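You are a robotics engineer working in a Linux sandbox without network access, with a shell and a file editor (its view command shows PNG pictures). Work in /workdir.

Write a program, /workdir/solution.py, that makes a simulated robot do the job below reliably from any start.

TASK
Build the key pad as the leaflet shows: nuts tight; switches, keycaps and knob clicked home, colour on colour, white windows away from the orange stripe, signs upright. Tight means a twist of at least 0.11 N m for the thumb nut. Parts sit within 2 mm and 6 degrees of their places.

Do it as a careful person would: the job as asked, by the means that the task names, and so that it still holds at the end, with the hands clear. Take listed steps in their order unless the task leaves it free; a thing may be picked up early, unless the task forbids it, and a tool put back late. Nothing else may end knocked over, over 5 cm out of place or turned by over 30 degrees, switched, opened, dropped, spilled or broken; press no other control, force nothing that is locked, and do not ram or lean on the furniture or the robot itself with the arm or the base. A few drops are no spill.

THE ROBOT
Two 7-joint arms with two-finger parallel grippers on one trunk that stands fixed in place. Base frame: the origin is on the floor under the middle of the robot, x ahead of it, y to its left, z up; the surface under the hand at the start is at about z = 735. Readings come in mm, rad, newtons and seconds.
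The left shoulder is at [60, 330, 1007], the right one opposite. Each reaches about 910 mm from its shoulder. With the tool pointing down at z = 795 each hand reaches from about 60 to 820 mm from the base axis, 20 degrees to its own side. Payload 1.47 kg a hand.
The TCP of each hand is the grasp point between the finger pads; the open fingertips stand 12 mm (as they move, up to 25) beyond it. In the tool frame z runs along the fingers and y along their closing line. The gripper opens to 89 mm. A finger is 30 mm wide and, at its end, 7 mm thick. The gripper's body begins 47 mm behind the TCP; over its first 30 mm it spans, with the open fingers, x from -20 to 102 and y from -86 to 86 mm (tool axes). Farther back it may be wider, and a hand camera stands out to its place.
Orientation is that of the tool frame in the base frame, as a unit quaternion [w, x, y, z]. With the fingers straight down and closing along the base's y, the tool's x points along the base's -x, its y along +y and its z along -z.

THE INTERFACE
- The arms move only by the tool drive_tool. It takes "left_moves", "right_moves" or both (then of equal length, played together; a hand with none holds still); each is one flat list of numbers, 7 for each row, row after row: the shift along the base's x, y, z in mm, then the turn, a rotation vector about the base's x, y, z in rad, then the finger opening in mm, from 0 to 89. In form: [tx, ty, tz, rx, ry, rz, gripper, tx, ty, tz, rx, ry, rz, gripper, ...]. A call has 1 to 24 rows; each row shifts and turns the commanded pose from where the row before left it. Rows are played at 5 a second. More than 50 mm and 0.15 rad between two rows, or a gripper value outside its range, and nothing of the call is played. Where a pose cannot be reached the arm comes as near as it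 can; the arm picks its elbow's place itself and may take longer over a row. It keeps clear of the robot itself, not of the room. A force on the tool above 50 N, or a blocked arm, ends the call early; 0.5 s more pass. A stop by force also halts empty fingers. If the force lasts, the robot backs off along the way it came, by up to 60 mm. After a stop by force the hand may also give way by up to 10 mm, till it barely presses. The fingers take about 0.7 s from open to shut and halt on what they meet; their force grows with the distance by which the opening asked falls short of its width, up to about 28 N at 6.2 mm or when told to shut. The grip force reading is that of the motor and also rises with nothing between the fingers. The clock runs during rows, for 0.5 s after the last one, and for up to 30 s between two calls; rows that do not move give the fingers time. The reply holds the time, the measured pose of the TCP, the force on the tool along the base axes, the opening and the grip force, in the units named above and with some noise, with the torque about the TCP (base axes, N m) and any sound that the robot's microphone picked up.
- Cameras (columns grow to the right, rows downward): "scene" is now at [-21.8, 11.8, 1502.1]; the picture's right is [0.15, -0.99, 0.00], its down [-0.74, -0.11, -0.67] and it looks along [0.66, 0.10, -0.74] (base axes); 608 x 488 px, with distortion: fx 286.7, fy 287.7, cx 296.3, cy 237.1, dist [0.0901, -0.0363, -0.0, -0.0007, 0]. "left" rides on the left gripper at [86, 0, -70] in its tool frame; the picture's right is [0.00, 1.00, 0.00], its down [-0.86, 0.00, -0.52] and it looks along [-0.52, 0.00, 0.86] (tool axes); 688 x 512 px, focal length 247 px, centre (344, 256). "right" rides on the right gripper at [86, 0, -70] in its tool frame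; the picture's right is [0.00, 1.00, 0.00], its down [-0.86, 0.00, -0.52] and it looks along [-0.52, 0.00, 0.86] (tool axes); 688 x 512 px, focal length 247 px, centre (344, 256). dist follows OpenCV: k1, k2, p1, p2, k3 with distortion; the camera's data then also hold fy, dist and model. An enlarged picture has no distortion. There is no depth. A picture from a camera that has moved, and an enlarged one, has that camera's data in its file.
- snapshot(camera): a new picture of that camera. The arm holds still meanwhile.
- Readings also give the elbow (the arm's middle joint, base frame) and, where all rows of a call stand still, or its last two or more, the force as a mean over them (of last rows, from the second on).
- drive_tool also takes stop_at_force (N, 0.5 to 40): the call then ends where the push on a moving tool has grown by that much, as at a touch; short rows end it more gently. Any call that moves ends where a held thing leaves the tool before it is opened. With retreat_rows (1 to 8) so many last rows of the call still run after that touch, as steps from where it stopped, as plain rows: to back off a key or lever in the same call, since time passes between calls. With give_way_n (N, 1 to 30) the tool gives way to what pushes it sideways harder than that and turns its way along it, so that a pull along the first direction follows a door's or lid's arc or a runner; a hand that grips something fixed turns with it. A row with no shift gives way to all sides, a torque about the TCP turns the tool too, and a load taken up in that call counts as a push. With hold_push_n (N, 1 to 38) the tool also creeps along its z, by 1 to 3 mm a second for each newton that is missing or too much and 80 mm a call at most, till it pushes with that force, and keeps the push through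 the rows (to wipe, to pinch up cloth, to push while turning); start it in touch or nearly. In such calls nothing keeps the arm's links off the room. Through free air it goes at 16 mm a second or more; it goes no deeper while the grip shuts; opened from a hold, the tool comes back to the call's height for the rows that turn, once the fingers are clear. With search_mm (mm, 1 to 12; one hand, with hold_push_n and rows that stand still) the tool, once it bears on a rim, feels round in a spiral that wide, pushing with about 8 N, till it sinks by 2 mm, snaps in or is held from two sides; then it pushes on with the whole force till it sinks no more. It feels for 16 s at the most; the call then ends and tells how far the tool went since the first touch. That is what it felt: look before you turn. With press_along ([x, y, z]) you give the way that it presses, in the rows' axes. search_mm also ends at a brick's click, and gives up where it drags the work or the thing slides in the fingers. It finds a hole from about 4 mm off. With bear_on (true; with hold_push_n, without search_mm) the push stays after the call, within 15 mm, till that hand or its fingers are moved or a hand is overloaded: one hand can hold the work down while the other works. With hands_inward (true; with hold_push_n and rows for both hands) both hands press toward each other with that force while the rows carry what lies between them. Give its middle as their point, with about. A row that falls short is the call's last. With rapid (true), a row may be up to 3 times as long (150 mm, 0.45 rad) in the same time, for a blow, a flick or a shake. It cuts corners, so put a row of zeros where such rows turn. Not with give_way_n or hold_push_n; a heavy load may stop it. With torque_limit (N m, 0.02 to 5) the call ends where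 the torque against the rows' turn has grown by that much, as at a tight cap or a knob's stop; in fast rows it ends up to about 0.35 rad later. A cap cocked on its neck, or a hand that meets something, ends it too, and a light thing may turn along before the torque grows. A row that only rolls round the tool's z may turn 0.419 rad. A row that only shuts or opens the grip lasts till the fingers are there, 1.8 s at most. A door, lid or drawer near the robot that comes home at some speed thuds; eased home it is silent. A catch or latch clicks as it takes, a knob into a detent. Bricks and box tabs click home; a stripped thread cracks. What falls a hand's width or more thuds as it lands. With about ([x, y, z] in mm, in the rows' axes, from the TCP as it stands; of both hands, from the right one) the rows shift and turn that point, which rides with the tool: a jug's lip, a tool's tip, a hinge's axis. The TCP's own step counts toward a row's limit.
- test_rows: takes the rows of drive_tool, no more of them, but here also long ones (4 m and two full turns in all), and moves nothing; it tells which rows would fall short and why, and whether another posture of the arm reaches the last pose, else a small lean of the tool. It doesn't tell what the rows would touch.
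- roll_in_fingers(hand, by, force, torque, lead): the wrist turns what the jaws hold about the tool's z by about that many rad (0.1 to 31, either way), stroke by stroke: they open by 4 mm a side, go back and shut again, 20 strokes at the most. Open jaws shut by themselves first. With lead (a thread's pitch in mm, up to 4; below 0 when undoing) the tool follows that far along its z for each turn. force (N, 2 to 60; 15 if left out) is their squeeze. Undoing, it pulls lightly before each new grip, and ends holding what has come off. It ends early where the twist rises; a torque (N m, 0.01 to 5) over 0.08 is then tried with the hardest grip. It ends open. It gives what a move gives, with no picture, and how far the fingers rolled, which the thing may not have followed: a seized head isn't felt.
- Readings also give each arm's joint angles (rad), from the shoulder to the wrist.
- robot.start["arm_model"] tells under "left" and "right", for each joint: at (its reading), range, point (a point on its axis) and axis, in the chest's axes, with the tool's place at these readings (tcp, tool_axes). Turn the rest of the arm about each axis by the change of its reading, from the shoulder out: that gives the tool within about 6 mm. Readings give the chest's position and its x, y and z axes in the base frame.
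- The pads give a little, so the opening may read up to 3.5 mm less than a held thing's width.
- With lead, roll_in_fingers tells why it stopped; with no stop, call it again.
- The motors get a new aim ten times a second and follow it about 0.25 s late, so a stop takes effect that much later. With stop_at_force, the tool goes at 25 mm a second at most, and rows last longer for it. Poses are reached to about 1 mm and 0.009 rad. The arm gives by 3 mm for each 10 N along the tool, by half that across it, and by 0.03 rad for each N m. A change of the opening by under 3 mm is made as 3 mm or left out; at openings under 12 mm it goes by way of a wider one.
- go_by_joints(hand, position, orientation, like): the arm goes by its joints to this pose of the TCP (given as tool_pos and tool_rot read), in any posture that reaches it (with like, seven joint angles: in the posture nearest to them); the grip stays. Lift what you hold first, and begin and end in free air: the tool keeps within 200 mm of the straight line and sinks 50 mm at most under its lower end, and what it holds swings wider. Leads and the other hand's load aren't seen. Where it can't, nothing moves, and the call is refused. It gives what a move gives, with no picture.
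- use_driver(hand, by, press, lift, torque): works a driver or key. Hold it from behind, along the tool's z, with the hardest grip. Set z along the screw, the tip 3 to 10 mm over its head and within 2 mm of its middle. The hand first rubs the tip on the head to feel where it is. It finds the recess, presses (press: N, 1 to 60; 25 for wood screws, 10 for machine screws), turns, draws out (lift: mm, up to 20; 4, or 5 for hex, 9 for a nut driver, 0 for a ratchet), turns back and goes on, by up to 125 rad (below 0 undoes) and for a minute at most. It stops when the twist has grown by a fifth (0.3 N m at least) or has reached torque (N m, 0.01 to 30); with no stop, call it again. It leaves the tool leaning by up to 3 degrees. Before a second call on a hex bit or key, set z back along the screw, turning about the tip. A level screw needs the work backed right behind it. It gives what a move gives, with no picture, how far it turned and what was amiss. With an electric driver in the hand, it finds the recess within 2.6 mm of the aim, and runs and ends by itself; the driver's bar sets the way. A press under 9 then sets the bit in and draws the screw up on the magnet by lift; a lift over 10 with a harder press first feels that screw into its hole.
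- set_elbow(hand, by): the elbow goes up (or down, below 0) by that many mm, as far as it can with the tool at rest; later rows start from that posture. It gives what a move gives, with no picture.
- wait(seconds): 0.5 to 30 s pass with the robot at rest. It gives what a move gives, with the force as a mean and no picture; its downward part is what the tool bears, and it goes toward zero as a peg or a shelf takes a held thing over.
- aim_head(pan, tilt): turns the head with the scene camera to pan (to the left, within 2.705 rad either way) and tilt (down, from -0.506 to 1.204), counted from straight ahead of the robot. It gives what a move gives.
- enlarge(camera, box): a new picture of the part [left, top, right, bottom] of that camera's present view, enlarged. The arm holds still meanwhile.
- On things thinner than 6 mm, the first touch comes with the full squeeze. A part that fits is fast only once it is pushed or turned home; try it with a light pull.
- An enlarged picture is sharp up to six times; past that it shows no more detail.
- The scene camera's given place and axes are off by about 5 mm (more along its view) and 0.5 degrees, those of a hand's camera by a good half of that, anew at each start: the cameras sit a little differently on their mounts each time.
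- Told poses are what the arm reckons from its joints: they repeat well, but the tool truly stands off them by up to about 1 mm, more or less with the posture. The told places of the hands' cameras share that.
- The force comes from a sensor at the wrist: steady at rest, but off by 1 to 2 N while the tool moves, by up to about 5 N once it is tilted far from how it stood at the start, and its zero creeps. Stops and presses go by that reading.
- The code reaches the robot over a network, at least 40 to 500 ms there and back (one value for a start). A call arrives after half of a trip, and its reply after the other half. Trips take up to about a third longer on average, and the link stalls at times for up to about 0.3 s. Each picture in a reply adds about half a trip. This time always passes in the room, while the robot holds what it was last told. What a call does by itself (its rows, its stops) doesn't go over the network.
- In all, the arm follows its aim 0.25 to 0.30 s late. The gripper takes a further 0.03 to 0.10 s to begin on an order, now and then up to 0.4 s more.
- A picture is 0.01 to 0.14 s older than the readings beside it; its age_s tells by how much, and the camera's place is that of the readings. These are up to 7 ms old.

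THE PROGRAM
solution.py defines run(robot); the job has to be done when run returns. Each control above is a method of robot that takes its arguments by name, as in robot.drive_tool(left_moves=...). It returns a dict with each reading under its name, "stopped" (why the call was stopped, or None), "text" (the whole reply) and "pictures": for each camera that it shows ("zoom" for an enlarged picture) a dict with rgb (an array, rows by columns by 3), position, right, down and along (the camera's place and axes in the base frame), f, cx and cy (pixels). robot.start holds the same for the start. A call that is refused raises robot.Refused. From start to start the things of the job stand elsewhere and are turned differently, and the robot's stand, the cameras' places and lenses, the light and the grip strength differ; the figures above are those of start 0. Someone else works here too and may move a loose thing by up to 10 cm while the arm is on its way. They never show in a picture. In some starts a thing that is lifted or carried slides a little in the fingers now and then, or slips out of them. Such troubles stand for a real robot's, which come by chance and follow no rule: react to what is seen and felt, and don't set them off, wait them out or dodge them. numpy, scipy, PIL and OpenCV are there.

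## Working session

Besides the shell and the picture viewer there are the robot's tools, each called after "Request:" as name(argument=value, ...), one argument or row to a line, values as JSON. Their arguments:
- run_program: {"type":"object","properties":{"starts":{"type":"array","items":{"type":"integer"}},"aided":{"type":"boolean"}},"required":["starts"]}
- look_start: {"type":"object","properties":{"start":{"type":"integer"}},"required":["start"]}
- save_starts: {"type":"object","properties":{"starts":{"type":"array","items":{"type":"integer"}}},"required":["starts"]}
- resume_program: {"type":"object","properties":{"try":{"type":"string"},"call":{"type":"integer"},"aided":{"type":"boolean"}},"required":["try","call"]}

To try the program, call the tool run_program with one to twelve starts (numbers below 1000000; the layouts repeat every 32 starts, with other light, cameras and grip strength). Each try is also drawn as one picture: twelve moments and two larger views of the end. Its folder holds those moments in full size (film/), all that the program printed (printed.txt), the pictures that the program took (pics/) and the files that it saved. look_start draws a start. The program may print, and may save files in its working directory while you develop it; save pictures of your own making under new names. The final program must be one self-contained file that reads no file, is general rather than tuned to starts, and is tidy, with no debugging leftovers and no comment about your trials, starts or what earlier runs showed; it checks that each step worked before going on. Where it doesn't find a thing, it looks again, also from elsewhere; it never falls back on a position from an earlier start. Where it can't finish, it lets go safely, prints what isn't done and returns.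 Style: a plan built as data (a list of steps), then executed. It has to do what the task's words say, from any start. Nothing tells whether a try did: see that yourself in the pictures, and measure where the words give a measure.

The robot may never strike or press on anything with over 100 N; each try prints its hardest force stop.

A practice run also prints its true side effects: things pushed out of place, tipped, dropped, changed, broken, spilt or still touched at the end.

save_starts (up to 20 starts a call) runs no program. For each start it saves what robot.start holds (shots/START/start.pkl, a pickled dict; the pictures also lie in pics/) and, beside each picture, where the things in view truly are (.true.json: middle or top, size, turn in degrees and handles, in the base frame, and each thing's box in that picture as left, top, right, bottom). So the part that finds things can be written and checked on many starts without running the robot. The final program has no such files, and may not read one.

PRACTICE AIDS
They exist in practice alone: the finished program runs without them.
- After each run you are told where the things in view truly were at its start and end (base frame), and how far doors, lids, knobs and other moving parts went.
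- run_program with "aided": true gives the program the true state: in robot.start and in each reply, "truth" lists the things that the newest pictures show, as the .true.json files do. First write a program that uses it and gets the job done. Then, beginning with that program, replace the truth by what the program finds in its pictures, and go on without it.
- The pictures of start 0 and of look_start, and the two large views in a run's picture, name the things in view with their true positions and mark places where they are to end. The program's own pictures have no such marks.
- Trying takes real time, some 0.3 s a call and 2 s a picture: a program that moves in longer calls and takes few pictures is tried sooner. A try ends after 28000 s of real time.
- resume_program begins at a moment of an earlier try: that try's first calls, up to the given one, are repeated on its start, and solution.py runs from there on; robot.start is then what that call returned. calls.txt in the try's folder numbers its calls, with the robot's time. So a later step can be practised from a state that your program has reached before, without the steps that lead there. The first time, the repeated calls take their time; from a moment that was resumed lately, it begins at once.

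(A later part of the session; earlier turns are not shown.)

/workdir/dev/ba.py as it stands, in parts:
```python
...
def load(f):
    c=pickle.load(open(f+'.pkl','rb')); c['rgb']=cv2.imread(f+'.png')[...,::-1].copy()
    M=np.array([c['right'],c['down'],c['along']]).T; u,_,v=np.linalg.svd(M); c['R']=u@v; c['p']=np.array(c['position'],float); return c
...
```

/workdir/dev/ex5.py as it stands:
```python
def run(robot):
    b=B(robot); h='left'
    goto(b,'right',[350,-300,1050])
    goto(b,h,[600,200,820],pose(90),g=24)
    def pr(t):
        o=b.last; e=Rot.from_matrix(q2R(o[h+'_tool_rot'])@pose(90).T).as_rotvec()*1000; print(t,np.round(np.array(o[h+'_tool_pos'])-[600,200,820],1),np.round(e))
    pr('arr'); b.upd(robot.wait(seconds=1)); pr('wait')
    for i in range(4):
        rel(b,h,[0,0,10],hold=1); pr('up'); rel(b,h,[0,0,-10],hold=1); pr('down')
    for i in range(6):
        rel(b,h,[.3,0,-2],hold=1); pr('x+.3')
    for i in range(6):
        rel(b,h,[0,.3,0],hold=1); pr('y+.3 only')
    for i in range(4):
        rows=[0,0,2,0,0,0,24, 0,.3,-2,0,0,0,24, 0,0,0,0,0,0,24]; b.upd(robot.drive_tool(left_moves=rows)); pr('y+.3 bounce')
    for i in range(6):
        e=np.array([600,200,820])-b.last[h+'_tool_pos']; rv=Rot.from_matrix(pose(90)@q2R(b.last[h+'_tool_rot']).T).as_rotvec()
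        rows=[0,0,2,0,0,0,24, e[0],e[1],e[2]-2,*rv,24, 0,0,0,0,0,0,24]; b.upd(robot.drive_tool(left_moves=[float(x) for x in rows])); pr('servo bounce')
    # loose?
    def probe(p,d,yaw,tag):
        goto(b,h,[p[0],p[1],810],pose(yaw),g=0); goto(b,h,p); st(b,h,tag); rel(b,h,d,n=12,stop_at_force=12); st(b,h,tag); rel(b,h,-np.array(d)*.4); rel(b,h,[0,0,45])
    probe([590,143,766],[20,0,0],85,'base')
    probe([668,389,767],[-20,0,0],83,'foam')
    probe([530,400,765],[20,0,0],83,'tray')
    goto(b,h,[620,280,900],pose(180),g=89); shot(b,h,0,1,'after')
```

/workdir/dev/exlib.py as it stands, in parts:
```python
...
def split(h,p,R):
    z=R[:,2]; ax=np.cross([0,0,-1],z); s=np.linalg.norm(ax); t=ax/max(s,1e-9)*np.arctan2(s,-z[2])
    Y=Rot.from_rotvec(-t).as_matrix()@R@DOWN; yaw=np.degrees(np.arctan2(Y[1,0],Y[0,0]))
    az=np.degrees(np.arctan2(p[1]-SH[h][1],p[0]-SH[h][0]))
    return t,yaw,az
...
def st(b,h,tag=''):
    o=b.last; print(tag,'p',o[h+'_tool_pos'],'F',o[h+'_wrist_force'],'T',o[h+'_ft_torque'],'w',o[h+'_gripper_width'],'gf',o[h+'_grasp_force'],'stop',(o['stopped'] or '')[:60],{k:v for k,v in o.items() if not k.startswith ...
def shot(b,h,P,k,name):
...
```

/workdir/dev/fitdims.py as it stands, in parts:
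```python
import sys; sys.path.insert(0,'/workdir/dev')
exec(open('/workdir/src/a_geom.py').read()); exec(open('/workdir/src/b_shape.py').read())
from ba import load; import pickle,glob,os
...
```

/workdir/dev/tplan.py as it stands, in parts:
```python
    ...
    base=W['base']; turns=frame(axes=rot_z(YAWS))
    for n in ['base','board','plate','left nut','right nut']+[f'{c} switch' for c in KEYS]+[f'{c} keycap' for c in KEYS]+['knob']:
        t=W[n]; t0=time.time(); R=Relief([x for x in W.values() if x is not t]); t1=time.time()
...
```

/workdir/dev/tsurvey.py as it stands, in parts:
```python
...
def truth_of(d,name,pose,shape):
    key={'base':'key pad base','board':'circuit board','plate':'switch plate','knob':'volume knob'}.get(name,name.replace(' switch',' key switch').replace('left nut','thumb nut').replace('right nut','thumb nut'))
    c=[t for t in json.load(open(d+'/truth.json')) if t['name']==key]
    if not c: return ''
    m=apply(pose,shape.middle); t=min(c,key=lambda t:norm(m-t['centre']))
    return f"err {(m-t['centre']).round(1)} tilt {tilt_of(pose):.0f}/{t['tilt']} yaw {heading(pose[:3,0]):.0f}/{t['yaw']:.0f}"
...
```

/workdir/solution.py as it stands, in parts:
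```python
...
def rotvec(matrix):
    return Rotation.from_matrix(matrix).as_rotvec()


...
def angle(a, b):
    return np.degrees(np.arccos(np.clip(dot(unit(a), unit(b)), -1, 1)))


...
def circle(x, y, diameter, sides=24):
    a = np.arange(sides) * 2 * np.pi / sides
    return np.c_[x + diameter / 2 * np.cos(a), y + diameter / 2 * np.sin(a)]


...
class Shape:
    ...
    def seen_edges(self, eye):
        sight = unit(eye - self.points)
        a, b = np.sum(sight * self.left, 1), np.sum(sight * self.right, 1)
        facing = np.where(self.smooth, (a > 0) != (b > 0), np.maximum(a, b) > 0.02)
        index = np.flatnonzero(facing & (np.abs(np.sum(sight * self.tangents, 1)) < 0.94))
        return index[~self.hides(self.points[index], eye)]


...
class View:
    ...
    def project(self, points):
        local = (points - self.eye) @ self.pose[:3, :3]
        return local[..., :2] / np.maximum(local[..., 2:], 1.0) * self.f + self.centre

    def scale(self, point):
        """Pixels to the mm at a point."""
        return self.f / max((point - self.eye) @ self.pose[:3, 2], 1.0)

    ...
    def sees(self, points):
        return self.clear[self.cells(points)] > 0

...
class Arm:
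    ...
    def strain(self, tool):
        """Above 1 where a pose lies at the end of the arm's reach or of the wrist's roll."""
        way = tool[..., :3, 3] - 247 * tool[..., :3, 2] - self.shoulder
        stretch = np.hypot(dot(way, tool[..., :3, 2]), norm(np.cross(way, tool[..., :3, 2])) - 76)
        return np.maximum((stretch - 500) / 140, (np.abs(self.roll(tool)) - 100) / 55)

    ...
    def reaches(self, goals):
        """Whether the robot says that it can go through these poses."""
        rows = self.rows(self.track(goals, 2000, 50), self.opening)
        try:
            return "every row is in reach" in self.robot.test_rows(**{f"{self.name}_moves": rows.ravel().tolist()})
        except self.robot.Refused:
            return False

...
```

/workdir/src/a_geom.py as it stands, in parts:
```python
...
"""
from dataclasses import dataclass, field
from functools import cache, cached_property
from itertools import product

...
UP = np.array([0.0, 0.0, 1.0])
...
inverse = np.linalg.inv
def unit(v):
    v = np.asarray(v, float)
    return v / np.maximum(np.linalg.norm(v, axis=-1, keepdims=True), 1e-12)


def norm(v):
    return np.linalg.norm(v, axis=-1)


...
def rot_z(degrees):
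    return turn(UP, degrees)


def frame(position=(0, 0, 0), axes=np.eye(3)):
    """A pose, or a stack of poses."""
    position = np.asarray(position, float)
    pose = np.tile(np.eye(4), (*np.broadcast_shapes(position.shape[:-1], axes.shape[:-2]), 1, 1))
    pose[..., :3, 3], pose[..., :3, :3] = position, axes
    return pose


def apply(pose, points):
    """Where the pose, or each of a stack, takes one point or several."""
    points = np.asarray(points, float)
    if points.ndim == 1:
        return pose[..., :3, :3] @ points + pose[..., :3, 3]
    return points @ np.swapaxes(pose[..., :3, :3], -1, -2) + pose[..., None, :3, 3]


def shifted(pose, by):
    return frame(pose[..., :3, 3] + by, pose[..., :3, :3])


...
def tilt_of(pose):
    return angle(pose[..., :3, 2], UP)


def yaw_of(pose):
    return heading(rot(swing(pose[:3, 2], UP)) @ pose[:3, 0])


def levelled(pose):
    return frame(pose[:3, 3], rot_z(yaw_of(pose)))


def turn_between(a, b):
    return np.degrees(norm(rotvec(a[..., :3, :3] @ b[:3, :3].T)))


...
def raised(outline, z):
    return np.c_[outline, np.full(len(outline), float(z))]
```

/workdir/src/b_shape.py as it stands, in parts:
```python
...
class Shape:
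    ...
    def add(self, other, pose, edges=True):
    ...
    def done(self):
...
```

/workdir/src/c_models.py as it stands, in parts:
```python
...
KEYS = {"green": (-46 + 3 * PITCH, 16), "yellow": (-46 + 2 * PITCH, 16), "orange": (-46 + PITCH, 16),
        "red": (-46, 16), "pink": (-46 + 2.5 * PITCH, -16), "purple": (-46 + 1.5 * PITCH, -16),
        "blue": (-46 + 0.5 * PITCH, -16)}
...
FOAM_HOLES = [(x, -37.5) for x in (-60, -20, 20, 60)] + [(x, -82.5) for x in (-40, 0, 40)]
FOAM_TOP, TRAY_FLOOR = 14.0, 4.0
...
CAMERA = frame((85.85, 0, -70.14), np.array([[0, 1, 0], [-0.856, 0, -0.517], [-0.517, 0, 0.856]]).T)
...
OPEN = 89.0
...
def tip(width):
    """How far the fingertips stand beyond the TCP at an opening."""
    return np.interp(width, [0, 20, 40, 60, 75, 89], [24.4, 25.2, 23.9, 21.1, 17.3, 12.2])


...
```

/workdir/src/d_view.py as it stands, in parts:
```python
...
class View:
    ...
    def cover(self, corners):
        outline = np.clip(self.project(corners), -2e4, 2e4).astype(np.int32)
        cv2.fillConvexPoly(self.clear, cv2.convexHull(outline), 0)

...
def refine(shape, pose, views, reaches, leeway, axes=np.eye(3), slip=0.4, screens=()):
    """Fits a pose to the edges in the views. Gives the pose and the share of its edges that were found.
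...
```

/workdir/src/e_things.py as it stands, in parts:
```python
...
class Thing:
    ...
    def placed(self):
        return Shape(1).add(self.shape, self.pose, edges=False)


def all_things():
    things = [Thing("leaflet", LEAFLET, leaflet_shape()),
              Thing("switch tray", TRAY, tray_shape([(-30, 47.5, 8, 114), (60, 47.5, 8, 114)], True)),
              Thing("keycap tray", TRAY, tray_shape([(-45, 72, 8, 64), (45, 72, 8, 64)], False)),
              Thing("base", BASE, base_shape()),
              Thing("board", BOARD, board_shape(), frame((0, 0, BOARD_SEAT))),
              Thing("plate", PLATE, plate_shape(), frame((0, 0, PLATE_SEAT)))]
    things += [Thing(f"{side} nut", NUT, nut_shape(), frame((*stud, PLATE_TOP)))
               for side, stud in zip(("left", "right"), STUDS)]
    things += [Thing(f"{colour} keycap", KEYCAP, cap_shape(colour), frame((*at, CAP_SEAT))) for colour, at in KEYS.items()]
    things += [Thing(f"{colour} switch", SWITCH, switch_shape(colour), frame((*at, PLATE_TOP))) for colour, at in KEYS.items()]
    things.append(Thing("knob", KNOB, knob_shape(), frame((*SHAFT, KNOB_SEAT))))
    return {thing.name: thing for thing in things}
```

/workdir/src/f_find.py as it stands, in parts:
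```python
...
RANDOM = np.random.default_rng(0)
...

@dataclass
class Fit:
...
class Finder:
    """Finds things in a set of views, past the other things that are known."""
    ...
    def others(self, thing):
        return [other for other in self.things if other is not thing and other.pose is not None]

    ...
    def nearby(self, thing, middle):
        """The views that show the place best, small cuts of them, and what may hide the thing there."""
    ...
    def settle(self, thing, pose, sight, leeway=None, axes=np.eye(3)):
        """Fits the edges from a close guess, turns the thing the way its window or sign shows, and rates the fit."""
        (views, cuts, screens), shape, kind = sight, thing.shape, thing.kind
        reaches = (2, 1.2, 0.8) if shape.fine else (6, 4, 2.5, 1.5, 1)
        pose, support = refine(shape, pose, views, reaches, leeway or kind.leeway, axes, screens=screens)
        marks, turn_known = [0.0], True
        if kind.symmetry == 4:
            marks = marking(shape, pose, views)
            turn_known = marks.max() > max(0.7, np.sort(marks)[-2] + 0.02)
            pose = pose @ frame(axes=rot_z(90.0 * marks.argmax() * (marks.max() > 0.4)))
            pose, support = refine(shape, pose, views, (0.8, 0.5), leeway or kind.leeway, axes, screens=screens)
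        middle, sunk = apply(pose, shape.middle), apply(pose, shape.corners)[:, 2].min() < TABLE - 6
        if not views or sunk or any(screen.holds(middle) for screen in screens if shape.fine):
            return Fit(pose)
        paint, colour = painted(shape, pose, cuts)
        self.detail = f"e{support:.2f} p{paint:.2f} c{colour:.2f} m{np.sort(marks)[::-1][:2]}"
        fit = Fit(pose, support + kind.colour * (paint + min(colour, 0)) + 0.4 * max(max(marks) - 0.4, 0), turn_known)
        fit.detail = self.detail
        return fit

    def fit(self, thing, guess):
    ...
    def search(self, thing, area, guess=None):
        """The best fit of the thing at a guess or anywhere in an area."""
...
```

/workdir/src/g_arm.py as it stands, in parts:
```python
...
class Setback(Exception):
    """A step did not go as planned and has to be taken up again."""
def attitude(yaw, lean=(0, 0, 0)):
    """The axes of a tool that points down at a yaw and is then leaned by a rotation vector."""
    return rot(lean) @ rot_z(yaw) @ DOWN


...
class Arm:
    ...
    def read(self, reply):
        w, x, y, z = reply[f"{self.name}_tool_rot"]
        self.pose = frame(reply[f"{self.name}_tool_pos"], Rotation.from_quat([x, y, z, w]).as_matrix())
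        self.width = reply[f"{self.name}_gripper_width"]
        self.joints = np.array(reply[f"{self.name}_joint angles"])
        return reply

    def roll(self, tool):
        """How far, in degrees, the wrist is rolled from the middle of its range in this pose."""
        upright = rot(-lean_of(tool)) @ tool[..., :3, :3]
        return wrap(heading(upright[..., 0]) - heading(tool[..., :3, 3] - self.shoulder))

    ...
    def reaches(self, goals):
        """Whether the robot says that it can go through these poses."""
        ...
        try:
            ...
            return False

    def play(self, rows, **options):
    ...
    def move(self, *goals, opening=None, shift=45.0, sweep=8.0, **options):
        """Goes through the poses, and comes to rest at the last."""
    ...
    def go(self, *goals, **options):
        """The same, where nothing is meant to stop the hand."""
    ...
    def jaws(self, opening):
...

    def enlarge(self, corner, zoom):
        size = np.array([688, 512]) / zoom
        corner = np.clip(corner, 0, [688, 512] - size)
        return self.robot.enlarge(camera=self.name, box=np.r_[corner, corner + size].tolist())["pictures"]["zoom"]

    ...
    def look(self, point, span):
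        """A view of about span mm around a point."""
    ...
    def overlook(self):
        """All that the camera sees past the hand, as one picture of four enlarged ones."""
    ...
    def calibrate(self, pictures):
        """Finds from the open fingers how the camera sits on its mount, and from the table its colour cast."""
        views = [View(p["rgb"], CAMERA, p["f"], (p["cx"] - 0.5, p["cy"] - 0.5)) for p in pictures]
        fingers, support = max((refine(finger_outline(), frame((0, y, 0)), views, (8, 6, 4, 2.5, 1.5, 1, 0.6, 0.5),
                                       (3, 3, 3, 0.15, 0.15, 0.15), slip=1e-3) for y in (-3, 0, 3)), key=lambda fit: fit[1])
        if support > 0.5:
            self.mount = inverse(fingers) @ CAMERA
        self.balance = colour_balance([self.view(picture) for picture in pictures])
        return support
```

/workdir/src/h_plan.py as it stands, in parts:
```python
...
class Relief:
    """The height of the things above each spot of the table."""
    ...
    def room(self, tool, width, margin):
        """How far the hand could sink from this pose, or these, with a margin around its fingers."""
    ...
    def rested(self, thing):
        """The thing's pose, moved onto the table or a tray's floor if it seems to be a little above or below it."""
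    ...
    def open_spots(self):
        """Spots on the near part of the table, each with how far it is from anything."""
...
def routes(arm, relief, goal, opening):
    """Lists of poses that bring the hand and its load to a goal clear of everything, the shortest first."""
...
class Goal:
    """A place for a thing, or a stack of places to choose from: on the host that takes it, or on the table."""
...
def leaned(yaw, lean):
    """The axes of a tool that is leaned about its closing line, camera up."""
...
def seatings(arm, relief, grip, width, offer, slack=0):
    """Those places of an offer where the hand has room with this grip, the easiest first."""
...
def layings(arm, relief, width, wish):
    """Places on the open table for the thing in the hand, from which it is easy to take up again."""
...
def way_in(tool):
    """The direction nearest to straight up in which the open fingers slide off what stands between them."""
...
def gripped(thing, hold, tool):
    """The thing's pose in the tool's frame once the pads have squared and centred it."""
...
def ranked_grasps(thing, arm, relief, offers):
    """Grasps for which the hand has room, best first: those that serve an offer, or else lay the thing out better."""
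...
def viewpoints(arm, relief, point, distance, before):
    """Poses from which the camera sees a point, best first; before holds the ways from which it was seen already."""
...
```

```bash
cd /workdir; cat > src/i_job.py <<'E'


# ---------------------------------------------------------------- handling things

STATIONS = {"left": [(570, 500), (640, 290), (570, 70)], "right": [(640, -30), (570, -260)]}
SITE = np.array([430.0, 0.0])
IN_HAND = (1.0, 0.5, 1.0, 3, 5, 3)
ON_ITS_FEET = (2, 2, 1, 0.2, 0.2, 1)


class Hands:
    """Looks at things, takes them and puts them down."""

    def __init__(self, robot):
        self.robot, self.things = robot, all_things()
        self.arms = [Arm(robot, name) for name in STATIONS]
        self.base, self.shunned = self.things["base"], []

    def relief(self, *left_out):
        held = [arm.load for arm in self.arms]
        return Relief([thing for thing in self.things.values() if thing not in (*left_out, *held)])

    def route(self, arm, goal, opening, *further):
        """A clear way to the goal, from where the arm also reaches the further poses, or None."""
        ways = islice(routes(arm, self.relief(), goal, opening), 3)
        return next((way for way in ways if arm.reaches([*way, *further])), None)

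    def travel(self, arm, goals, opening):
        """Goes to the first of these poses to which there is a way."""
        for goal in islice(goals, 12):
            if way := self.route(arm, goal, opening):
                return arm.go(*way, opening=opening)
        raise Setback(f"there is no way for the {arm.name} hand")

    def park(self, arm):
        if norm(arm.pose[:3, 3] - arm.rest[:3, 3]) > 10:
            self.travel(arm, [arm.rest], arm.opening)

    def call(self, arm):
        """Gives one arm the table to itself."""
        self.park(next(other for other in self.arms if other is not arm))
        return arm

    def survey(self):
        """Finds all things from above."""
        views, axes = [], leaned(180.0, 25.0)
        for arm in sorted(self.arms, key=lambda arm: norm(arm.pose[:3, 3] - arm.rest[:3, 3]) < 10):
            pictures = []
            for station in STATIONS[self.call(arm).name]:
                eye = np.r_[station + RANDOM.uniform(-25, 25, 2) * (arm.balance is not None), 1120]
                self.travel(arm, [frame(eye - axes @ CAMERA[:3, 3], axes)], OPEN)
                pictures.append(arm.overlook())
            if arm.balance is None:
                arm.calibrate(pictures)
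            views += map(arm.view, pictures)
        finder, guesses = Finder(views, self.things.values()), {thing: thing.pose for thing in self.things.values()}
        for thing in guesses:
            thing.pose = None
        for thing, guess in guesses.items():
            fit = finder.search(thing, WORK_AREA, guess)
            thing.pose = fit.pose if fit.score >= thing.kind.good else None
        self.shunned = []

    def close_views(self, arm, point, fine):
        """Two views of a place, from different sides."""
        views, (distance, span) = [], (170, 110) if fine else (230, 260)
        for _ in range(2):
            sights = [unit(view.eye - point) for view in views]
            self.travel(arm, viewpoints(arm, self.relief(), point, distance, sights), OPEN)
            views.append(arm.look(point, span))
        return views

    def refit(self, thing, views, screens):
        """Follows a small shift of the base or a tray. Tells whether its edges are where they were expected."""
        pose, support = refine(thing.shape, levelled(thing.pose), views, (4, 2.5, 1.5, 1, 0.7), ON_ITS_FEET, screens=screens)
        if support > 0.35:
            thing.pose = pose
        return support > 0.35

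    def locate(self, arm, thing):
        """Finds the thing exactly, and its neighbours with it."""
        middle = thing.middle
        views = self.close_views(arm, middle, thing.shape.fine)
        finder = Finder(views, self.things.values())
        near = [other for other in finder.others(thing) if norm(other.middle - middle) < other.shape.radius + 35]
        for other in near:
            if other.kind in (BASE, TRAY):
                self.refit(other, views, [cover.placed() for cover in (thing, *near) if cover is not other])
        fit = finder.search(thing, middle[:2] + np.array([[-45.0], [45.0]]), thing.pose)
        thing.pose, thing.turn_known = fit.pose if fit.score >= thing.kind.good else None, fit.turn_known
        if thing.pose is None:
            raise Setback(f"the {thing.name} is not where it was")
        for other in near:
            if other.shape.fine:
                fit = finder.fit(other, other.pose)
                other.pose = fit.pose if fit.score >= other.kind.good else other.pose

    def choose_grasp(self, arm, thing, offers):
        """The best grasp to which the arm has a way, with that way."""
        tried = list(self.shunned)
        for grasp in islice(ranked_grasps(thing, arm, self.relief(thing), offers), 3000):
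            if all(turn_between(grasp.tool, tool) > 12 or norm(grasp.tool[:3, 3] - tool[:3, 3]) > 25 for tool in tried):
                if way := self.route(arm, shifted(grasp.tool, 35 * way_in(grasp.tool)), grasp.opening, grasp.tool):
                    return grasp, way
                tried.append(grasp.tool)
                if len(tried) > len(self.shunned) + 10:
                    break
        raise Setback(f"the {arm.name} hand has no grasp on the {thing.name}")

    def take(self, arm, thing, offers):
        """Takes up a thing that has just been located."""
        seen, thing.pose = thing.pose, self.relief(thing).rested(thing)
        grasp, way = self.choose_grasp(arm, thing, offers)
        arm.go(*way, opening=grasp.opening)
        view = arm.look(thing.middle, 70 if thing.shape.fine else 260)
        screens = [other.placed() for other in self.things.values() if other is not thing and other.pose is not None]
        seen, support = refine(thing.shape, seen, [view], (3, 2, 1.2, 0.8), (1, 1, 0.5, 1, 1, 1), screens=screens)
        if support < 0.25:
            raise Setback(f"the {thing.name} is no longer there")
        tool = shifted(grasp.tool, apply(seen, thing.shape.middle) - thing.middle)
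        grip, out = gripped(thing, grasp.hold, grasp.tool), way_in(tool)
        self.shunned.append(tool)
        if not arm.move(shifted(tool, 9 * out), stop_at_force=8)["stopped"]:
            arm.move(tool, shift=1.5, stop_at_force=5)
        short = (arm.pose[:3, 3] - tool[:3, 3]) @ out
        if short > 2.5:
            raise Setback(f"the fingers met something on the way to the {thing.name}")
        arm.jaws(grasp.width - 10)
        arm.load, arm.grip = thing, shifted(grip, apply(inverse(arm.pose), tool[:3, 3]) * [1, 0, 1])
        arm.go(shifted(arm.pose, 8 * UP), shifted(arm.pose, 35 * UP), shift=8)
        if not arm.holding():
            raise Setback(f"the {thing.name} did not come along")
        self.shunned = []
        self.in_hand(arm, arm.look(apply(arm.pose @ arm.grip, thing.shape.middle), 50 if thing.shape.fine else 260))

    def in_hand(self, arm, view):
        """The held thing's pose in the tool's frame, as a view shows it. If it has slid, that becomes its grip."""
        thing, tool = arm.load, view.pose @ inverse(arm.mount)
        finder, guess = Finder([view], [thing]), tool @ arm.grip
        fit = finder.settle(thing, guess, finder.nearby(thing, apply(guess, thing.shape.middle)), IN_HAND, tool[:3, :3])
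        slid = finder.fit(thing, guess)
        if slid.score > max(fit.score + 0.15, thing.kind.good):
            fit = slid
        if fit.score < 0.6 * thing.kind.good:
            return arm.grip
        if thing.kind.symmetry == 4 and not fit.turn_known:
            fit.pose = min(fit.pose @ frame(axes=rot_z(np.arange(4) * 90.0)), key=lambda pose: turn_between(pose, guess))
        if fit is slid:
            arm.grip = inverse(tool) @ fit.pose
        return inverse(tool) @ fit.pose

    def goals(self, arm, offers):
        """The places for the held thing, best first."""
        relief, width = self.relief(), round(arm.width + 0.5)
        for offer in offers:
            yield from islice(seatings(arm, relief, arm.grip, width, offer, slack=1), 4)
        yield from layings(arm, relief, width, (470, 230 if arm.load.kind is SWITCH else 230 * arm.side))

    def put(self, arm, offers):
        """Puts the held thing into the best place that it can go to. Gives that goal."""
        for goal in islice(self.goals(arm, offers), 24):
            tool = goal.pose @ inverse(arm.grip)
            if way := self.route(arm, shifted(tool, (goal.seat.entry + 22) * UP), arm.opening, tool):
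                arm.go(*way, sweep=8 if arm.load.shape.fine else 4, shift=45 if arm.load.shape.fine else 20)
                self.lower(arm, goal)
                self.let_go(arm)
                return goal
        raise Setback(f"there is no place for the {arm.load.name}")

    def line_up(self, arm, goal, aim):
        """Brings the held thing right over its seat, watching both. Gives its pose in the tool's frame."""
        thing, over = arm.load, np.r_[aim, goal.seat.entry + 2]
        for _ in range(5):
            middle = (apply(arm.pose @ arm.grip, thing.shape.middle) + goal.pose[:3, 3]) / 2
            view = arm.look(middle, 90 if thing.shape.fine else 260)
            grip = self.in_hand(arm, view)
            thing.pose = view.pose @ inverse(arm.mount) @ grip
            if not self.refit(goal.host, [view], [thing.placed()]):
                raise Setback(f"the {goal.host.name} is not where it was")
            miss = goal.pose[:3, 3] + over - thing.pose[:3, 3]
            if norm(miss[:2]) < 0.5 and abs(miss[2]) < 3:
                break
            pose = goal.pose if thing.kind.symmetry else frame(goal.pose[:3, 3], rot_z(yaw_of(thing.pose)))
            if turn_between(pose, thing.pose) > 15:
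                raise Setback(f"the {thing.name} has turned in the fingers")
            arm.go(shifted(pose, over) @ inverse(grip), shift=10)
        return grip

    def lower(self, arm, goal):
        """Lowers the held thing until its seat has it; after a miss it tries a little to the side."""
        for aside in (0, 0, 1, -1):
            if goal.host:
                grip = self.line_up(arm, goal, aside * unit(arm.pose[:2, 0]))
            else:
                grip = arm.grip
                arm.go(shifted(goal.pose, (goal.seat.entry + 2) * UP) @ inverse(grip), shift=10)
            start = arm.pose
            arm.move(shifted(start, (goal.pose[2, 3] + goal.rise - 1 - (start @ grip)[2, 3]) * UP), shift=1, stop_at_force=5)
            if not arm.holding():
                raise Setback(f"the {arm.load.name} has slipped out")
            if (arm.pose @ grip)[2, 3] - goal.pose[2, 3] < goal.seat.caught:
                return
            arm.go(start)
        raise Setback(f"the {arm.load.name} does not go into its place")

    def let_go(self, arm):
        arm.load.pose, arm.load = arm.pose @ arm.grip, None
        arm.jaws(arm.width + 6)
        arm.go(shifted(arm.pose, 35 * way_in(arm.pose)), shift=12)

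    def recover(self):
        """Gets the hands up and empty."""
        for arm in self.arms:
            arm.read(self.robot.wait(seconds=0.5))
            if arm.load and not arm.holding():
                arm.load.pose, arm.load = shifted(arm.pose @ arm.grip, (TABLE + 8 - (arm.pose @ arm.grip)[2, 3]) * UP), None
            if self.relief().room(arm.pose, arm.width, 6) < 20:
                arm.move(shifted(arm.pose, 35 * (UP if arm.load else way_in(arm.pose))), shift=12)
            if arm.load:
                self.put(arm, [])


# ---------------------------------------------------------------- the job

class Builder(Hands):
    """Each action does one handling of a thing, and tells whether its step is done."""

    def __init__(self, robot):
        super().__init__(robot)
        self.home, self.fastened, self.misses = None, set(), 0

    def attend(self, thing):
        """Calls the nearer arm, or now and then the other, and has it locate the thing."""
        if thing.pose is None or self.base.pose is None:
            raise Setback(f"the {thing.name} or the base was not found")
        arms = sorted(self.arms, key=lambda arm: norm(arm.shoulder - thing.middle) - 0.3 * norm(arm.pose[:3, 3] - arm.rest[:3, 3]))
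        arm = self.call(arms[self.misses % 3 == 2 and norm(arms[1].shoulder - thing.middle) < 850])
        self.locate(arm, thing)
        return arm

    def rider(self, thing):
        """A small part that lies on a large one, if there is one."""
        for other in self.things.values():
            if other.shape.fine and not thing.shape.fine and other.pose is not None and thing.pose is not None:
                x, y, z = apply(inverse(thing.pose), other.middle)
                if np.all(np.abs([x, y]) < thing.shape.corners.max(0)[:2] + 2) and z > 3:
                    return other

    def clear(self, thing):
        """Takes one such part off it. Tells whether there was none."""
        if rider := self.rider(thing):
            arm = self.attend(rider)
            self.take(arm, rider, [])
            self.put(arm, [])
        return rider is None

    def offers(self, thing):
        turns = frame(axes=rot_z(YAWS))
        offers = [Goal(thing.place @ turns[:1 if thing.kind.symmetry else None], thing.kind.seat, self.base, 100)]
        tray = self.things["switch tray"]
        if thing.kind is SWITCH and tray.pose is not None:
            holes = raised(np.array(FOAM_HOLES), FOAM_TOP + 4.5)
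            holes = holes[self.relief(thing).above(apply(tray.pose, holes), 12) > 0]
            offers.append(Goal((frame(holes)[:, None] @ turns).reshape(-1, 4, 4), IN_FOAM, tray, 70))
        return offers[not thing.turn_known:]

    def offset(self, thing):
        """How far the thing is from its place: sideways, upward, and in degrees."""
        pose = inverse(self.base.pose @ thing.place) @ thing.pose
        return norm(pose[:2, 3]), pose[2, 3], turn_between(pose, np.eye(4)) if thing.kind.symmetry else tilt_of(pose)

    def move_base(self, place):
        if not self.clear(self.base):
            return False
        arm = self.attend(self.base)
        if norm(self.base.pose[:2, 3] - place[:2, 3]) < 25:
            return True
        offers = [Goal(place[None], BASE.seat, worth=100)]
        self.take(arm, self.base, offers)
        self.put(arm, offers)
        return False

    def draw_near(self, base):
        """Brings the base to a free spot that both hands reach."""
        if self.home is None and base.pose is not None:
            self.home = frame(np.r_[base.pose[:2, 3], TABLE], rot_z(yaw_of(base.pose)))
        spots, free = self.relief(base).open_spots()
        return self.move_base(frame(spots[np.argmin(norm(spots[:, :2] - SITE) + 10 * np.maximum(110 - free, 0))], rot_z(-90.0)))

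    def put_back(self, base):
        """Brings the pad to where the base stood, unless something else stands there now."""
        taken = self.relief(base).above(apply(self.home, base.shape.points * [1, 1, 0]), 2).min() < -1
        return taken or self.move_base(self.home)

    def install(self, thing, fasten=None):
        if not (self.clear(self.base) or self.rider(self.base) is thing) or not self.clear(thing):
            return False
        arm = self.attend(thing)
        aside, above, turned = self.offset(thing)
        if aside < 1.5 and above < 1.5 and turned < 5 and (fasten is None or thing in self.fastened):
            self.base.shape.add(self.things.pop(thing.name).shape, thing.place).done()
            return True
        if fasten and aside < 2 and above < thing.kind.seat.caught + 1 and turned < 12:
            fasten(arm, thing)
            self.fastened.add(thing)
        else:
            self.fastened.discard(thing)
            offers = self.offers(thing)
            self.take(arm, thing, offers)
            self.put(arm, offers)
        return False

    def over(self, arm, thing, tips, opening, yaws):
        """Brings the hand, pointing down, over a part's place. Gives its pose with the fingertips at that height."""
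        point = apply(self.base.pose @ thing.place, [0, 0, tips + tip(opening)])
        tools = sorted(frame(point, attitude(yaw_of(self.base.pose) + np.array(yaws))), key=lambda tool: abs(arm.roll(tool)))
        self.travel(arm, [shifted(tool, 25 * UP) for tool in tools], opening)
        return min(tools, key=lambda tool: turn_between(tool, arm.pose))

    def press(self, arm, thing):
        """Presses a part with the shut fingers, harder each time, until it clicks."""
        tool = self.over(arm, thing, thing.shape.corners[:, 2].max() + self.offset(thing)[1] + 2, 0, (90, 270))
        arm.go(tool, shift=12)
        for force in (12, 24, 36):
            if arm.play([[0.0] * 7] * 8, hold_push_n=force).get("heard"):
                break
        arm.go(shifted(tool, 25 * UP), shift=12)

    def tighten(self, arm, nut):
        """Rolls a nut down its stud until the twist says that it is tight."""
        tool = self.over(arm, nut, 6, 30, range(0, 360, 30))
        for _ in range(7):
            arm.go(tool, opening=30, shift=8, stop_at_force=10)
            reply = arm.read(self.robot.roll_in_fingers(hand=arm.name, by=12, force=15, torque=0.16, lead=0.8))
            if "rose to the torque" in reply["text"]:
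                return arm.go(shifted(arm.pose, 30 * UP), opening=30, shift=12)
        raise Setback(f"the {nut.name} does not get tight")

    def lay(self, thing):
        return self.install(thing)

    def screw(self, thing):
        return self.install(thing, self.tighten)

    def click(self, thing):
        return self.install(thing, self.press)

    def carry_out(self, action, name):
        """Repeats an action until its step is done, looking over the table again where that is needed."""
        thing, self.misses = self.things[name], 0
        for _ in range(24):
            try:
                if self.misses:
                    self.recover()
                if thing.pose is None or self.base.pose is None:
                    self.survey()
                if action(self, thing):
                    return True
            except (Setback, self.robot.Refused) as trouble:
                print(f"{name}: {trouble}")
                self.misses += 1
                if self.misses > 8:
                    break
        return False

    def finish(self):
        for leave in (self.recover, *(partial(self.park, arm) for arm in self.arms)):
            try:
                leave()
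            except (Setback, self.robot.Refused) as trouble:
                print(trouble)


PLAN = [(Builder.draw_near, "base"), (Builder.lay, "board"), (Builder.lay, "plate"),
        (Builder.screw, "left nut"), (Builder.screw, "right nut"),
        *((Builder.click, f"{colour} switch") for colour in KEYS),
        *((Builder.click, f"{colour} keycap") for colour in KEYS),
        (Builder.click, "knob"), (Builder.put_back, "base")]


def run(robot):
    builder = Builder(robot)
    left = list(dropwhile(lambda step: builder.carry_out(*step), PLAN))
    builder.finish()
    print("Not done: " + ", ".join(f"{action.__name__} {name}" for action, name in left) if left else "The key pad is built.")
E
python - <<'E'
p='src/a_geom.py'; s=open(p).read()
s=s.replace("from functools import cache, cached_property\nfrom itertools import product","from functools import cache, cached_property, partial\nfrom itertools import dropwhile, islice, product").replace("dataclass, field","dataclass")
open(p,'w').write(s)
p='src/g_arm.py'; s=open(p).read()
s=s.replace('''    def enlarge(self, corner, zoom):''','''    def holding(self):
        return self.width > self.opening + 1.5

    def enlarge(self, corner, zoom):''')
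open(p,'w').write(s)
p='src/f_find.py'; s=open(p).read()
s=s.replace('''        self.detail = f"e{support:.2f} p{paint:.2f} c{colour:.2f} m{np.sort(marks)[::-1][:2]}"
        fit = Fit(pose, support + kind.colour * (paint + min(colour, 0)) + 0.4 * max(max(marks) - 0.4, 0), turn_known)
        fit.detail = self.detail
        return fit
''','''        return Fit(pose, support + kind.colour * (paint + min(colour, 0)) + 0.4 * max(max(marks) - 0.4, 0), turn_known)
''')
open(p,'w').write(s)
p='src/g_arm.py'; s=open(p).read()
s=s.replace("        return support\n","")
open(p,'w').write(s)
E
cat dev/exlib.py | head -60; grep -n "heard" runs/014_start0/printed.txt | head -5 | cut -c1-400
```

```text
import numpy as np, cv2, time, pickle
from scipy.spatial.transform import Rotation as Rot
def q2R(q): return Rot.from_quat([q[1],q[2],q[3],q[0]]).as_matrix()
def R2q(R):
    x,y,z,w=Rot.from_matrix(R).as_quat(); return [w,x,y,z]
DOWN=np.diag([-1.,1,-1])
def Rz(a): return Rot.from_rotvec([0,0,np.radians(a)]).as_matrix()
def Ry(a): return Rot.from_rotvec([0,np.radians(a),0]).as_matrix()
def Rx(a): return Rot.from_rotvec([np.radians(a),0,0]).as_matrix()
class B:
    def __init__(s,robot):
        s.r=robot; s.last=robot.start
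        s.p={h:np.array(robot.start[h+'_tool_pos'],float) for h in('left','right')}
        s.R={h:q2R(robot.start[h+'_tool_rot']) for h in('left','right')}
        s.g={h:min(89,robot.start[h+'_gripper_width']) for h in('left','right')}
    def upd(s,o):
        s.last=o; return o
    def sync(s,h):
        s.p[h]=np.array(s.last[h+'_tool_pos'],float); s.R[h]=q2R(s.last[h+'_tool_rot'])
    def go(s,h,p=None,R=None,g=None,step=45,rs=0.14,hold=0,**kw):
        p=s.p[h] if p is None else np.array(p,float); R=s.R[h] if R is None else R
        g=s.g[h] if g is None else g
        d=p-s.p[h]; rv=Rot.from_matrix(R@s.R[h].T).as_rotvec()
        n=int(max(1,np.ceil(np.linalg.norm(d)/step),np.ceil(np.linalg.norm(rv)/rs)))
        rows=[list(d/n)+list(rv/n)+[g]]*n+[[0]*6+[g]]*hold
        s.g[h]=g
        while rows:
            o=s.upd(s.r.drive_tool(**{h+'_moves':[float(x) for r in rows[:24] for x in r]},**kw)); rows=rows[24:]
            if o['stopped']:
                print('STOPPED',o['stopped'][:70]); s.sync(h); return o
        s.p[h]=p; s.R[h]=R
        return o
def proj(c,P):
    d=np.array(P,float)-c['position']; z=d@c['along']
    return np.stack([c['cx']+c['f']*(d@c['right'])/z, c['cy']+c['f']*(d@c['down'])/z],-1)
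def handcam(b,h):
    R=q2R(b.last[h+'_tool_rot']); p=np.array(b.last[h+'_tool_pos'])
    return dict(position=p+R@[86,0,-70],right=R@[0,1,0],down=R@[-.8565,0,-.5162],along=R@[-.5162,0,.8565],f=247.4,cx=344,cy=256)
def zoom(b,h,P,k,name=None):
    u,v=proj(handcam(b,h),P); w,hh=344/k,256/k
    u=np.clip(u,w,688-w); v=np.clip(v,hh,512-hh)
    o=b.r.enlarge(camera=h,box=[float(u-w),float(v-hh),float(u+w),float(v+hh)])
    z=o['pictures']['zoom']
    if name: cv2.imwrite(name+'.png',z['rgb'][...,::-1]); pickle.dump(z,open(name+'.pkl','wb'))
    return z
SH={'left':np.array([60,330,1007.]),'right':np.array([60,-330,1007.])}
def pose(yaw,tilt=0,taz=0):
    """yaw about z from DOWN, then tool z leaned by tilt toward azimuth taz"""
    return Rot.from_rotvec(np.radians(tilt)*np.array([np.sin(np.radians(taz)),-np.cos(np.radians(taz)),0])).as_matrix()@Rz(yaw)@DOWN
def split(h,p,R):
    z=R[:,2]; ax=np.cross([0,0,-1],z); s=np.linalg.norm(ax); t=ax/max(s,1e-9)*np.arctan2(s,-z[2])
    Y=Rot.from_rotvec(-t).as_matrix()@R@DOWN; yaw=np.degrees(np.arctan2(Y[1,0],Y[0,0]))
    az=np.degrees(np.arctan2(p[1]-SH[h][1],p[0]-SH[h][0]))
    return t,yaw,az
def goto(b,h,p=None,R=None,g=None,step=45,rs=0.14,fix=0,**kw):
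    b.sync(h); p0,R0=b.p[h],b.R[h]
    p=p0 if p is None else np.array(p,float); R=R0 if R is None else R
    g=b.g[h] if g is None else g; b.g[h]=g
    t0,y0,a0=split(h,p0,R0); t1,y1,a1=split(h,p,R); sg=1 if h=='left' else -1
    c=a0+sg*(180+np.degrees(b.last[h+'_joint angles'][6])); y0+=360*round((c-y0)/360)
8:press 10 p [453.8, 16.7, 796.2] F [-0.3, 0.1, 1.0] T [0.03, 0.0, 0.01] w 0.0 gf 22.4 stop stopped in row 9 (left hand): the force on the tool changed  {'time_s': 271.1, 'heard': 'snap'}
48:press 30 p [470.3, -42.9, 805.6] F [-9.3, -7.5, 26.6] T [-0.13, 0.3, 0.0] w 0.0 gf 21.8 stop  {'time_s': 391.1, 'heard': 'snap'}
```

```bash
cd /workdir; awk '{print $4}' runs/015_start0/calls.txt | sort | uniq -c; ls runs/015_start0/pics | head -3; cat > dev/hook.py <<'E'


# ================================================================ DEV HOOK
import os, pickle, time, traceback
np.set_printoptions(precision=1, suppress=True, linewidth=200)
class _D: call = 0; t = 0.0; truth = {}; t0 = time.time(); cpu = time.process_time(); step = 0; looks = {}
def log(*a): print(f'[{_D.call} {_D.t:.0f}s]', *a, flush=True)
def _ps(T): return 'None' if T is None else f'{T[:3,3]} t{tilt_of(T):.0f} y{yaw_of(T):.0f}'
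class _Robot:
    def __init__(s, r): s.r, s.start, s.Refused = r, r.start, r.Refused
    def __getattr__(s, n):
        def f(**k):
            _D.call += 1
            try: o = getattr(s.r, n)(**k)
            except s.r.Refused as e: log('REFUSED', n, str(e)[:200]); raise
            _D.t = o.get('time_s', _D.t)
            for t in o.get('truth', []): _D.truth.setdefault(_D.call, []).append(t)
            if o.get('stopped') or o.get('heard') or 'hold_push_n' in k or n == 'roll_in_fingers':
                a = k.get('hand') or ('left' if 'left_moves' in k else 'right')
                log('  ', n[:5], {q: v for q, v in k.items() if 'moves' not in q and q != 'hand'}, o.get(a + '_tool_pos'), 'F', o.get(a + '_wrist_force'), 'w', o.get(a + '_gripper_width'), 'HEARD ' + o['heard'] if o.get('heard') else '', (o.get('stopped') or '')[:90].split('hand): ')[-1], *([l[-130:] for l in o['text'].split('\n') if 'roll' in l or 'search' in l] if n == 'roll_in_fingers' or 'search_mm' in k else []))
            if n == 'test_rows' and 'every row is in reach' not in o: log('   unreachable', o['text'][:140].replace('\n', ' '))
            return o
        return f
def _ov(tag, v, shape, pose, crop, text=''):
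    try:
        idx = shape.seen_edges(apply(inverse(pose), v.eye)); X = apply(pose, shape.points[idx]); u = v.project(X)[v.sees(X)]
        im = v.rgb[..., ::-1].copy(); size = 300
        if crop: m = v.project(apply(pose, shape.middle)); z = size / 2 / (crop * v.scale(apply(pose, shape.middle)))
        else: m, z = v.size / 2, size / v.size[1]
        im = cv2.warpAffine(im, np.array([[z, 0, size / 2 - z * m[0]], [0, z, size / 2 - z * m[1]]]), (size, size), flags=cv2.INTER_AREA); u = (u - m) * z + size / 2
        for q in u: cv2.circle(im, tuple((q * 16).astype(int)), 8, (0, 255, 0), -1, cv2.LINE_AA, 4)
        for c, w in (((0, 0, 0), 3), ((0, 255, 255), 1)): cv2.putText(im, f'{getattr(v,"call",0)} {tag} {text}', (3, 13), 0, .42, c, w)
        cv2.imwrite(f'ov/{getattr(v,"call",0):04d}_{tag}.jpg', im)
    except Exception as e: log('ov failed', e)
def _wrap(cls, name):
    def deco(f):
        real = getattr(cls, name); setattr(cls, name, lambda *a, **k: f(real, *a, **k))
    return deco
def _true(thing, calls):
    key = {'base': 'key pad base', 'board': 'circuit board', 'plate': 'switch plate', 'knob': 'volume knob', 'left nut': 'thumb nut', 'right nut': 'thumb nut'}.get(thing.name, thing.name.replace(' switch', ' key switch'))
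    c = [t for k in calls for t in _D.truth.get(k, []) if t['name'] == key]
    if not c or thing.pose is None: return ''
    t = min(c, key=lambda t: norm(thing.middle - t['centre']))
    return f"| err {thing.middle - t['centre']} true t{t['tilt']} y{t['yaw']}"
@_wrap(Arm, 'look')
def _(real, s, *a):
    v = real(s, *a); v.call = _D.call
    _D.looks[v.call] = dict(arm=s.name, pose=v.pose, f=v.f, centre=v.centre, balance=v.balance, width=s.width, mount=s.mount, load=s.load and s.load.name, grip=s.grip)
    return v
@_wrap(Finder, 'search')
def _(real, s, thing, *a):
    _D.fit = f = real(s, thing, *a); _D.views = s.views; _D.swell = getattr(refine, 'swell', 0); return f
@_wrap(Hands, 'survey')
def _(real, s):
    real(s); log('survey; missing', [t.name for t in s.things.values() if t.pose is None])
@_wrap(Hands, 'locate')
def _(real, s, arm, thing):
    old = thing.middle
    try: real(s, arm, thing)
    finally:
        if hasattr(_D, 'fit') and hasattr(_D.views[0], 'call'):
            f = _D.fit
            off = np.array(s.offset(thing)) if thing.place is not None and thing.pose is not None else None
            log(f'locate {thing.name} {arm.name[0]} s{f.score:.2f}', 'known' if f.turn_known else 'TURN?', _ps(f.pose), 'moved', apply(f.pose, thing.shape.middle) - old if f.pose is not None else '', f'OFFSET {off}' if off is not None and off[0] < 8 else '', _true(thing, [v.call for v in _D.views]))
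            for v in _D.views:
                if f.pose is not None: _ov('loc', v, thing.shape, f.pose, 28 if thing.shape.fine else 100, f'{thing.name} {f.score:.2f}')
@_wrap(Hands, 'choose_grasp')
def _(real, s, arm, thing, offers):
    g, way = real(s, arm, thing, offers); gr = inverse(g.tool) @ thing.pose
    log(f'  grasp worth {g.worth:.0f} w{g.width:.0f}+{g.opening - g.width:.0f} lean {angle(g.tool[:3, 2], -UP):.0f} rel {angle(gr[:3, 2], -UP):.0f} at {gr[:3, 3]} strain {arm.strain(g.tool):.2f} roll {arm.roll(g.tool):.0f} way {len(way)}')
    return g, way
_refine = refine
def refine(shape, pose, views, reaches, *a, **k):
    out, sup = _refine(shape, pose, views, reaches, *a, **k)
    if reaches == (3, 2, 1.2, 0.8):
        log(f'  hover e{sup:.2f} shift', apply(out, shape.middle) - apply(pose, shape.middle)); _ov('hov', views[0], shape, out, 28 if shape.fine else 100, f'{sup:.2f}')
    _D.support = sup
    return out, sup
@_wrap(Hands, 'refit')
def _(real, s, thing, views, screens):
    old = thing.pose; ok = real(s, thing, views, screens)
    if len(views) == 1 or not ok: log(f'    refit {thing.name} e{_D.support:.2f}', thing.pose[:3, 3] - old[:3, 3], f'dyaw {yaw_of(thing.pose) - yaw_of(old):.1f}')
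    if len(views) == 1: _ov('host', views[0], thing.shape, thing.pose, 0, f'{_D.support:.2f}')
    return ok
@_wrap(Finder, 'settle')
def _(real, s, *a, **k):
    f = real(s, *a, **k); _D.settled = getattr(_D, 'settled', [])[-12:] + [f]
    if len(a) > 3: _D.first = f
    return f
@_wrap(Hands, 'in_hand')
def _(real, s, arm, view):
    old = arm.grip; g = real(s, arm, view); t = arm.load; m = t.shape.middle
    log(f'    in hand w{arm.width} s{_D.first.score:.2f}/{max(f.score for f in _D.settled[-6:]):.2f}', 'known' if _D.first.turn_known else 'turn?', 'SLID' if arm.grip is not old else 'PRIOR' if g is old else '', apply(g, m) - apply(old, m), np.degrees(rotvec(g[:3, :3] @ old[:3, :3].T)))
    _ov('hand', view, t.shape, view.pose @ inverse(arm.mount) @ g, 22 if t.shape.fine else 0, f'{_D.first.score:.2f}')
    return g
@_wrap(Hands, 'line_up')
def _(real, s, arm, goal, aim):
    g = real(s, arm, goal, aim); _D.grip = g; log('  lined up', (inverse(goal.pose) @ arm.pose @ g)[:3, 3], f'rise {goal.rise:.1f}'); return g
@_wrap(Hands, 'lower')
def _(real, s, arm, goal):
    _D.grip = arm.grip; real(s, arm, goal)
    log('  lowered on', goal.host.name if goal.host else 'table ' + _ps(goal.pose), (inverse(goal.pose) @ arm.pose @ _D.grip)[:3, 3])
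@_wrap(Builder, 'attend')
def _(real, s, thing):
    pickle.dump(dict(call=_D.call, step=_D.step, things={n: (t.pose, t.turn_known) for n, t in s.things.items()}, arms=[(a.mount, a.balance) for a in s.arms], home=s.home, fastened=[t.name for t in s.fastened]), open(f'state/{_D.call}.pkl', 'wb'))
    log(f'-- state (cpu {time.process_time() - _D.cpu:.0f} real {time.time() - _D.t0:.0f})')
    return real(s, thing)
def run(robot):
    os.makedirs('ov', exist_ok=True); os.makedirs('state', exist_ok=True); robot = _Robot(robot); first = 0
    if RESUME:
        S = pickle.load(open(RESUME, 'rb')); _D.call = S['call']; robot.start = dict(robot.start, **robot.wait(seconds=.5))
    b = Builder(robot)
    if RESUME:
        first, b.home = S['step'], S['home']
        for a, (m, bal) in zip(b.arms, S['arms']): a.mount, a.balance = m, bal
        for _a, n in PLAN:
            if n not in S['things'] and n in b.things: t = b.things.pop(n); b.base.shape.add(t.shape, t.place).done()
        for n, (p, k) in S['things'].items(): b.things[n].pose, b.things[n].turn_known = p, k
        b.fastened = {b.things[n] for n in S['fastened'] if n in b.things}
    try:
        for _D.step in range(first, min(LAST, len(PLAN))):
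            log('==== STEP', _D.step, PLAN[_D.step][1])
            if not b.carry_out(*PLAN[_D.step]): log('FAILED at', PLAN[_D.step][1]); break
        else: log('ALL DONE')
        b.finish()
    except Exception: traceback.print_exc(); print(traceback.format_exc())
    finally:
        pickle.dump(_D.looks, open('looks.pkl', 'wb')); pickle.dump(_D.truth, open('truth.pkl', 'wb'))
        for _k in range(12): print('.')
        log(f'end at step {_D.step} cpu {time.process_time() - _D.cpu:.0f} real {time.time() - _D.t0:.0f}')
E
cat > dev/mk.sh <<'E'
#!/bin/bash
# dev/mk.sh LAST [resume state file]  -> solution.py with the dev hook
cd /workdir; { cat src/[a-z]_*.py; echo; echo "LAST, RESUME = ${1:-99}, '${2:-}'"; cat dev/hook.py; } > solution.py; python -m pyflakes solution.py 2>/dev/null | grep -v "redefinition"; python -c "import ast;ast.parse(open('solution.py').read())"
E
chmod +x dev/mk.sh; dev/mk.sh 7; python -c "import solution"
```

```text
      9 drive_tool
     20 enlarge
     22 test_rows
000_left.json
000_left.png
000_right.json
```

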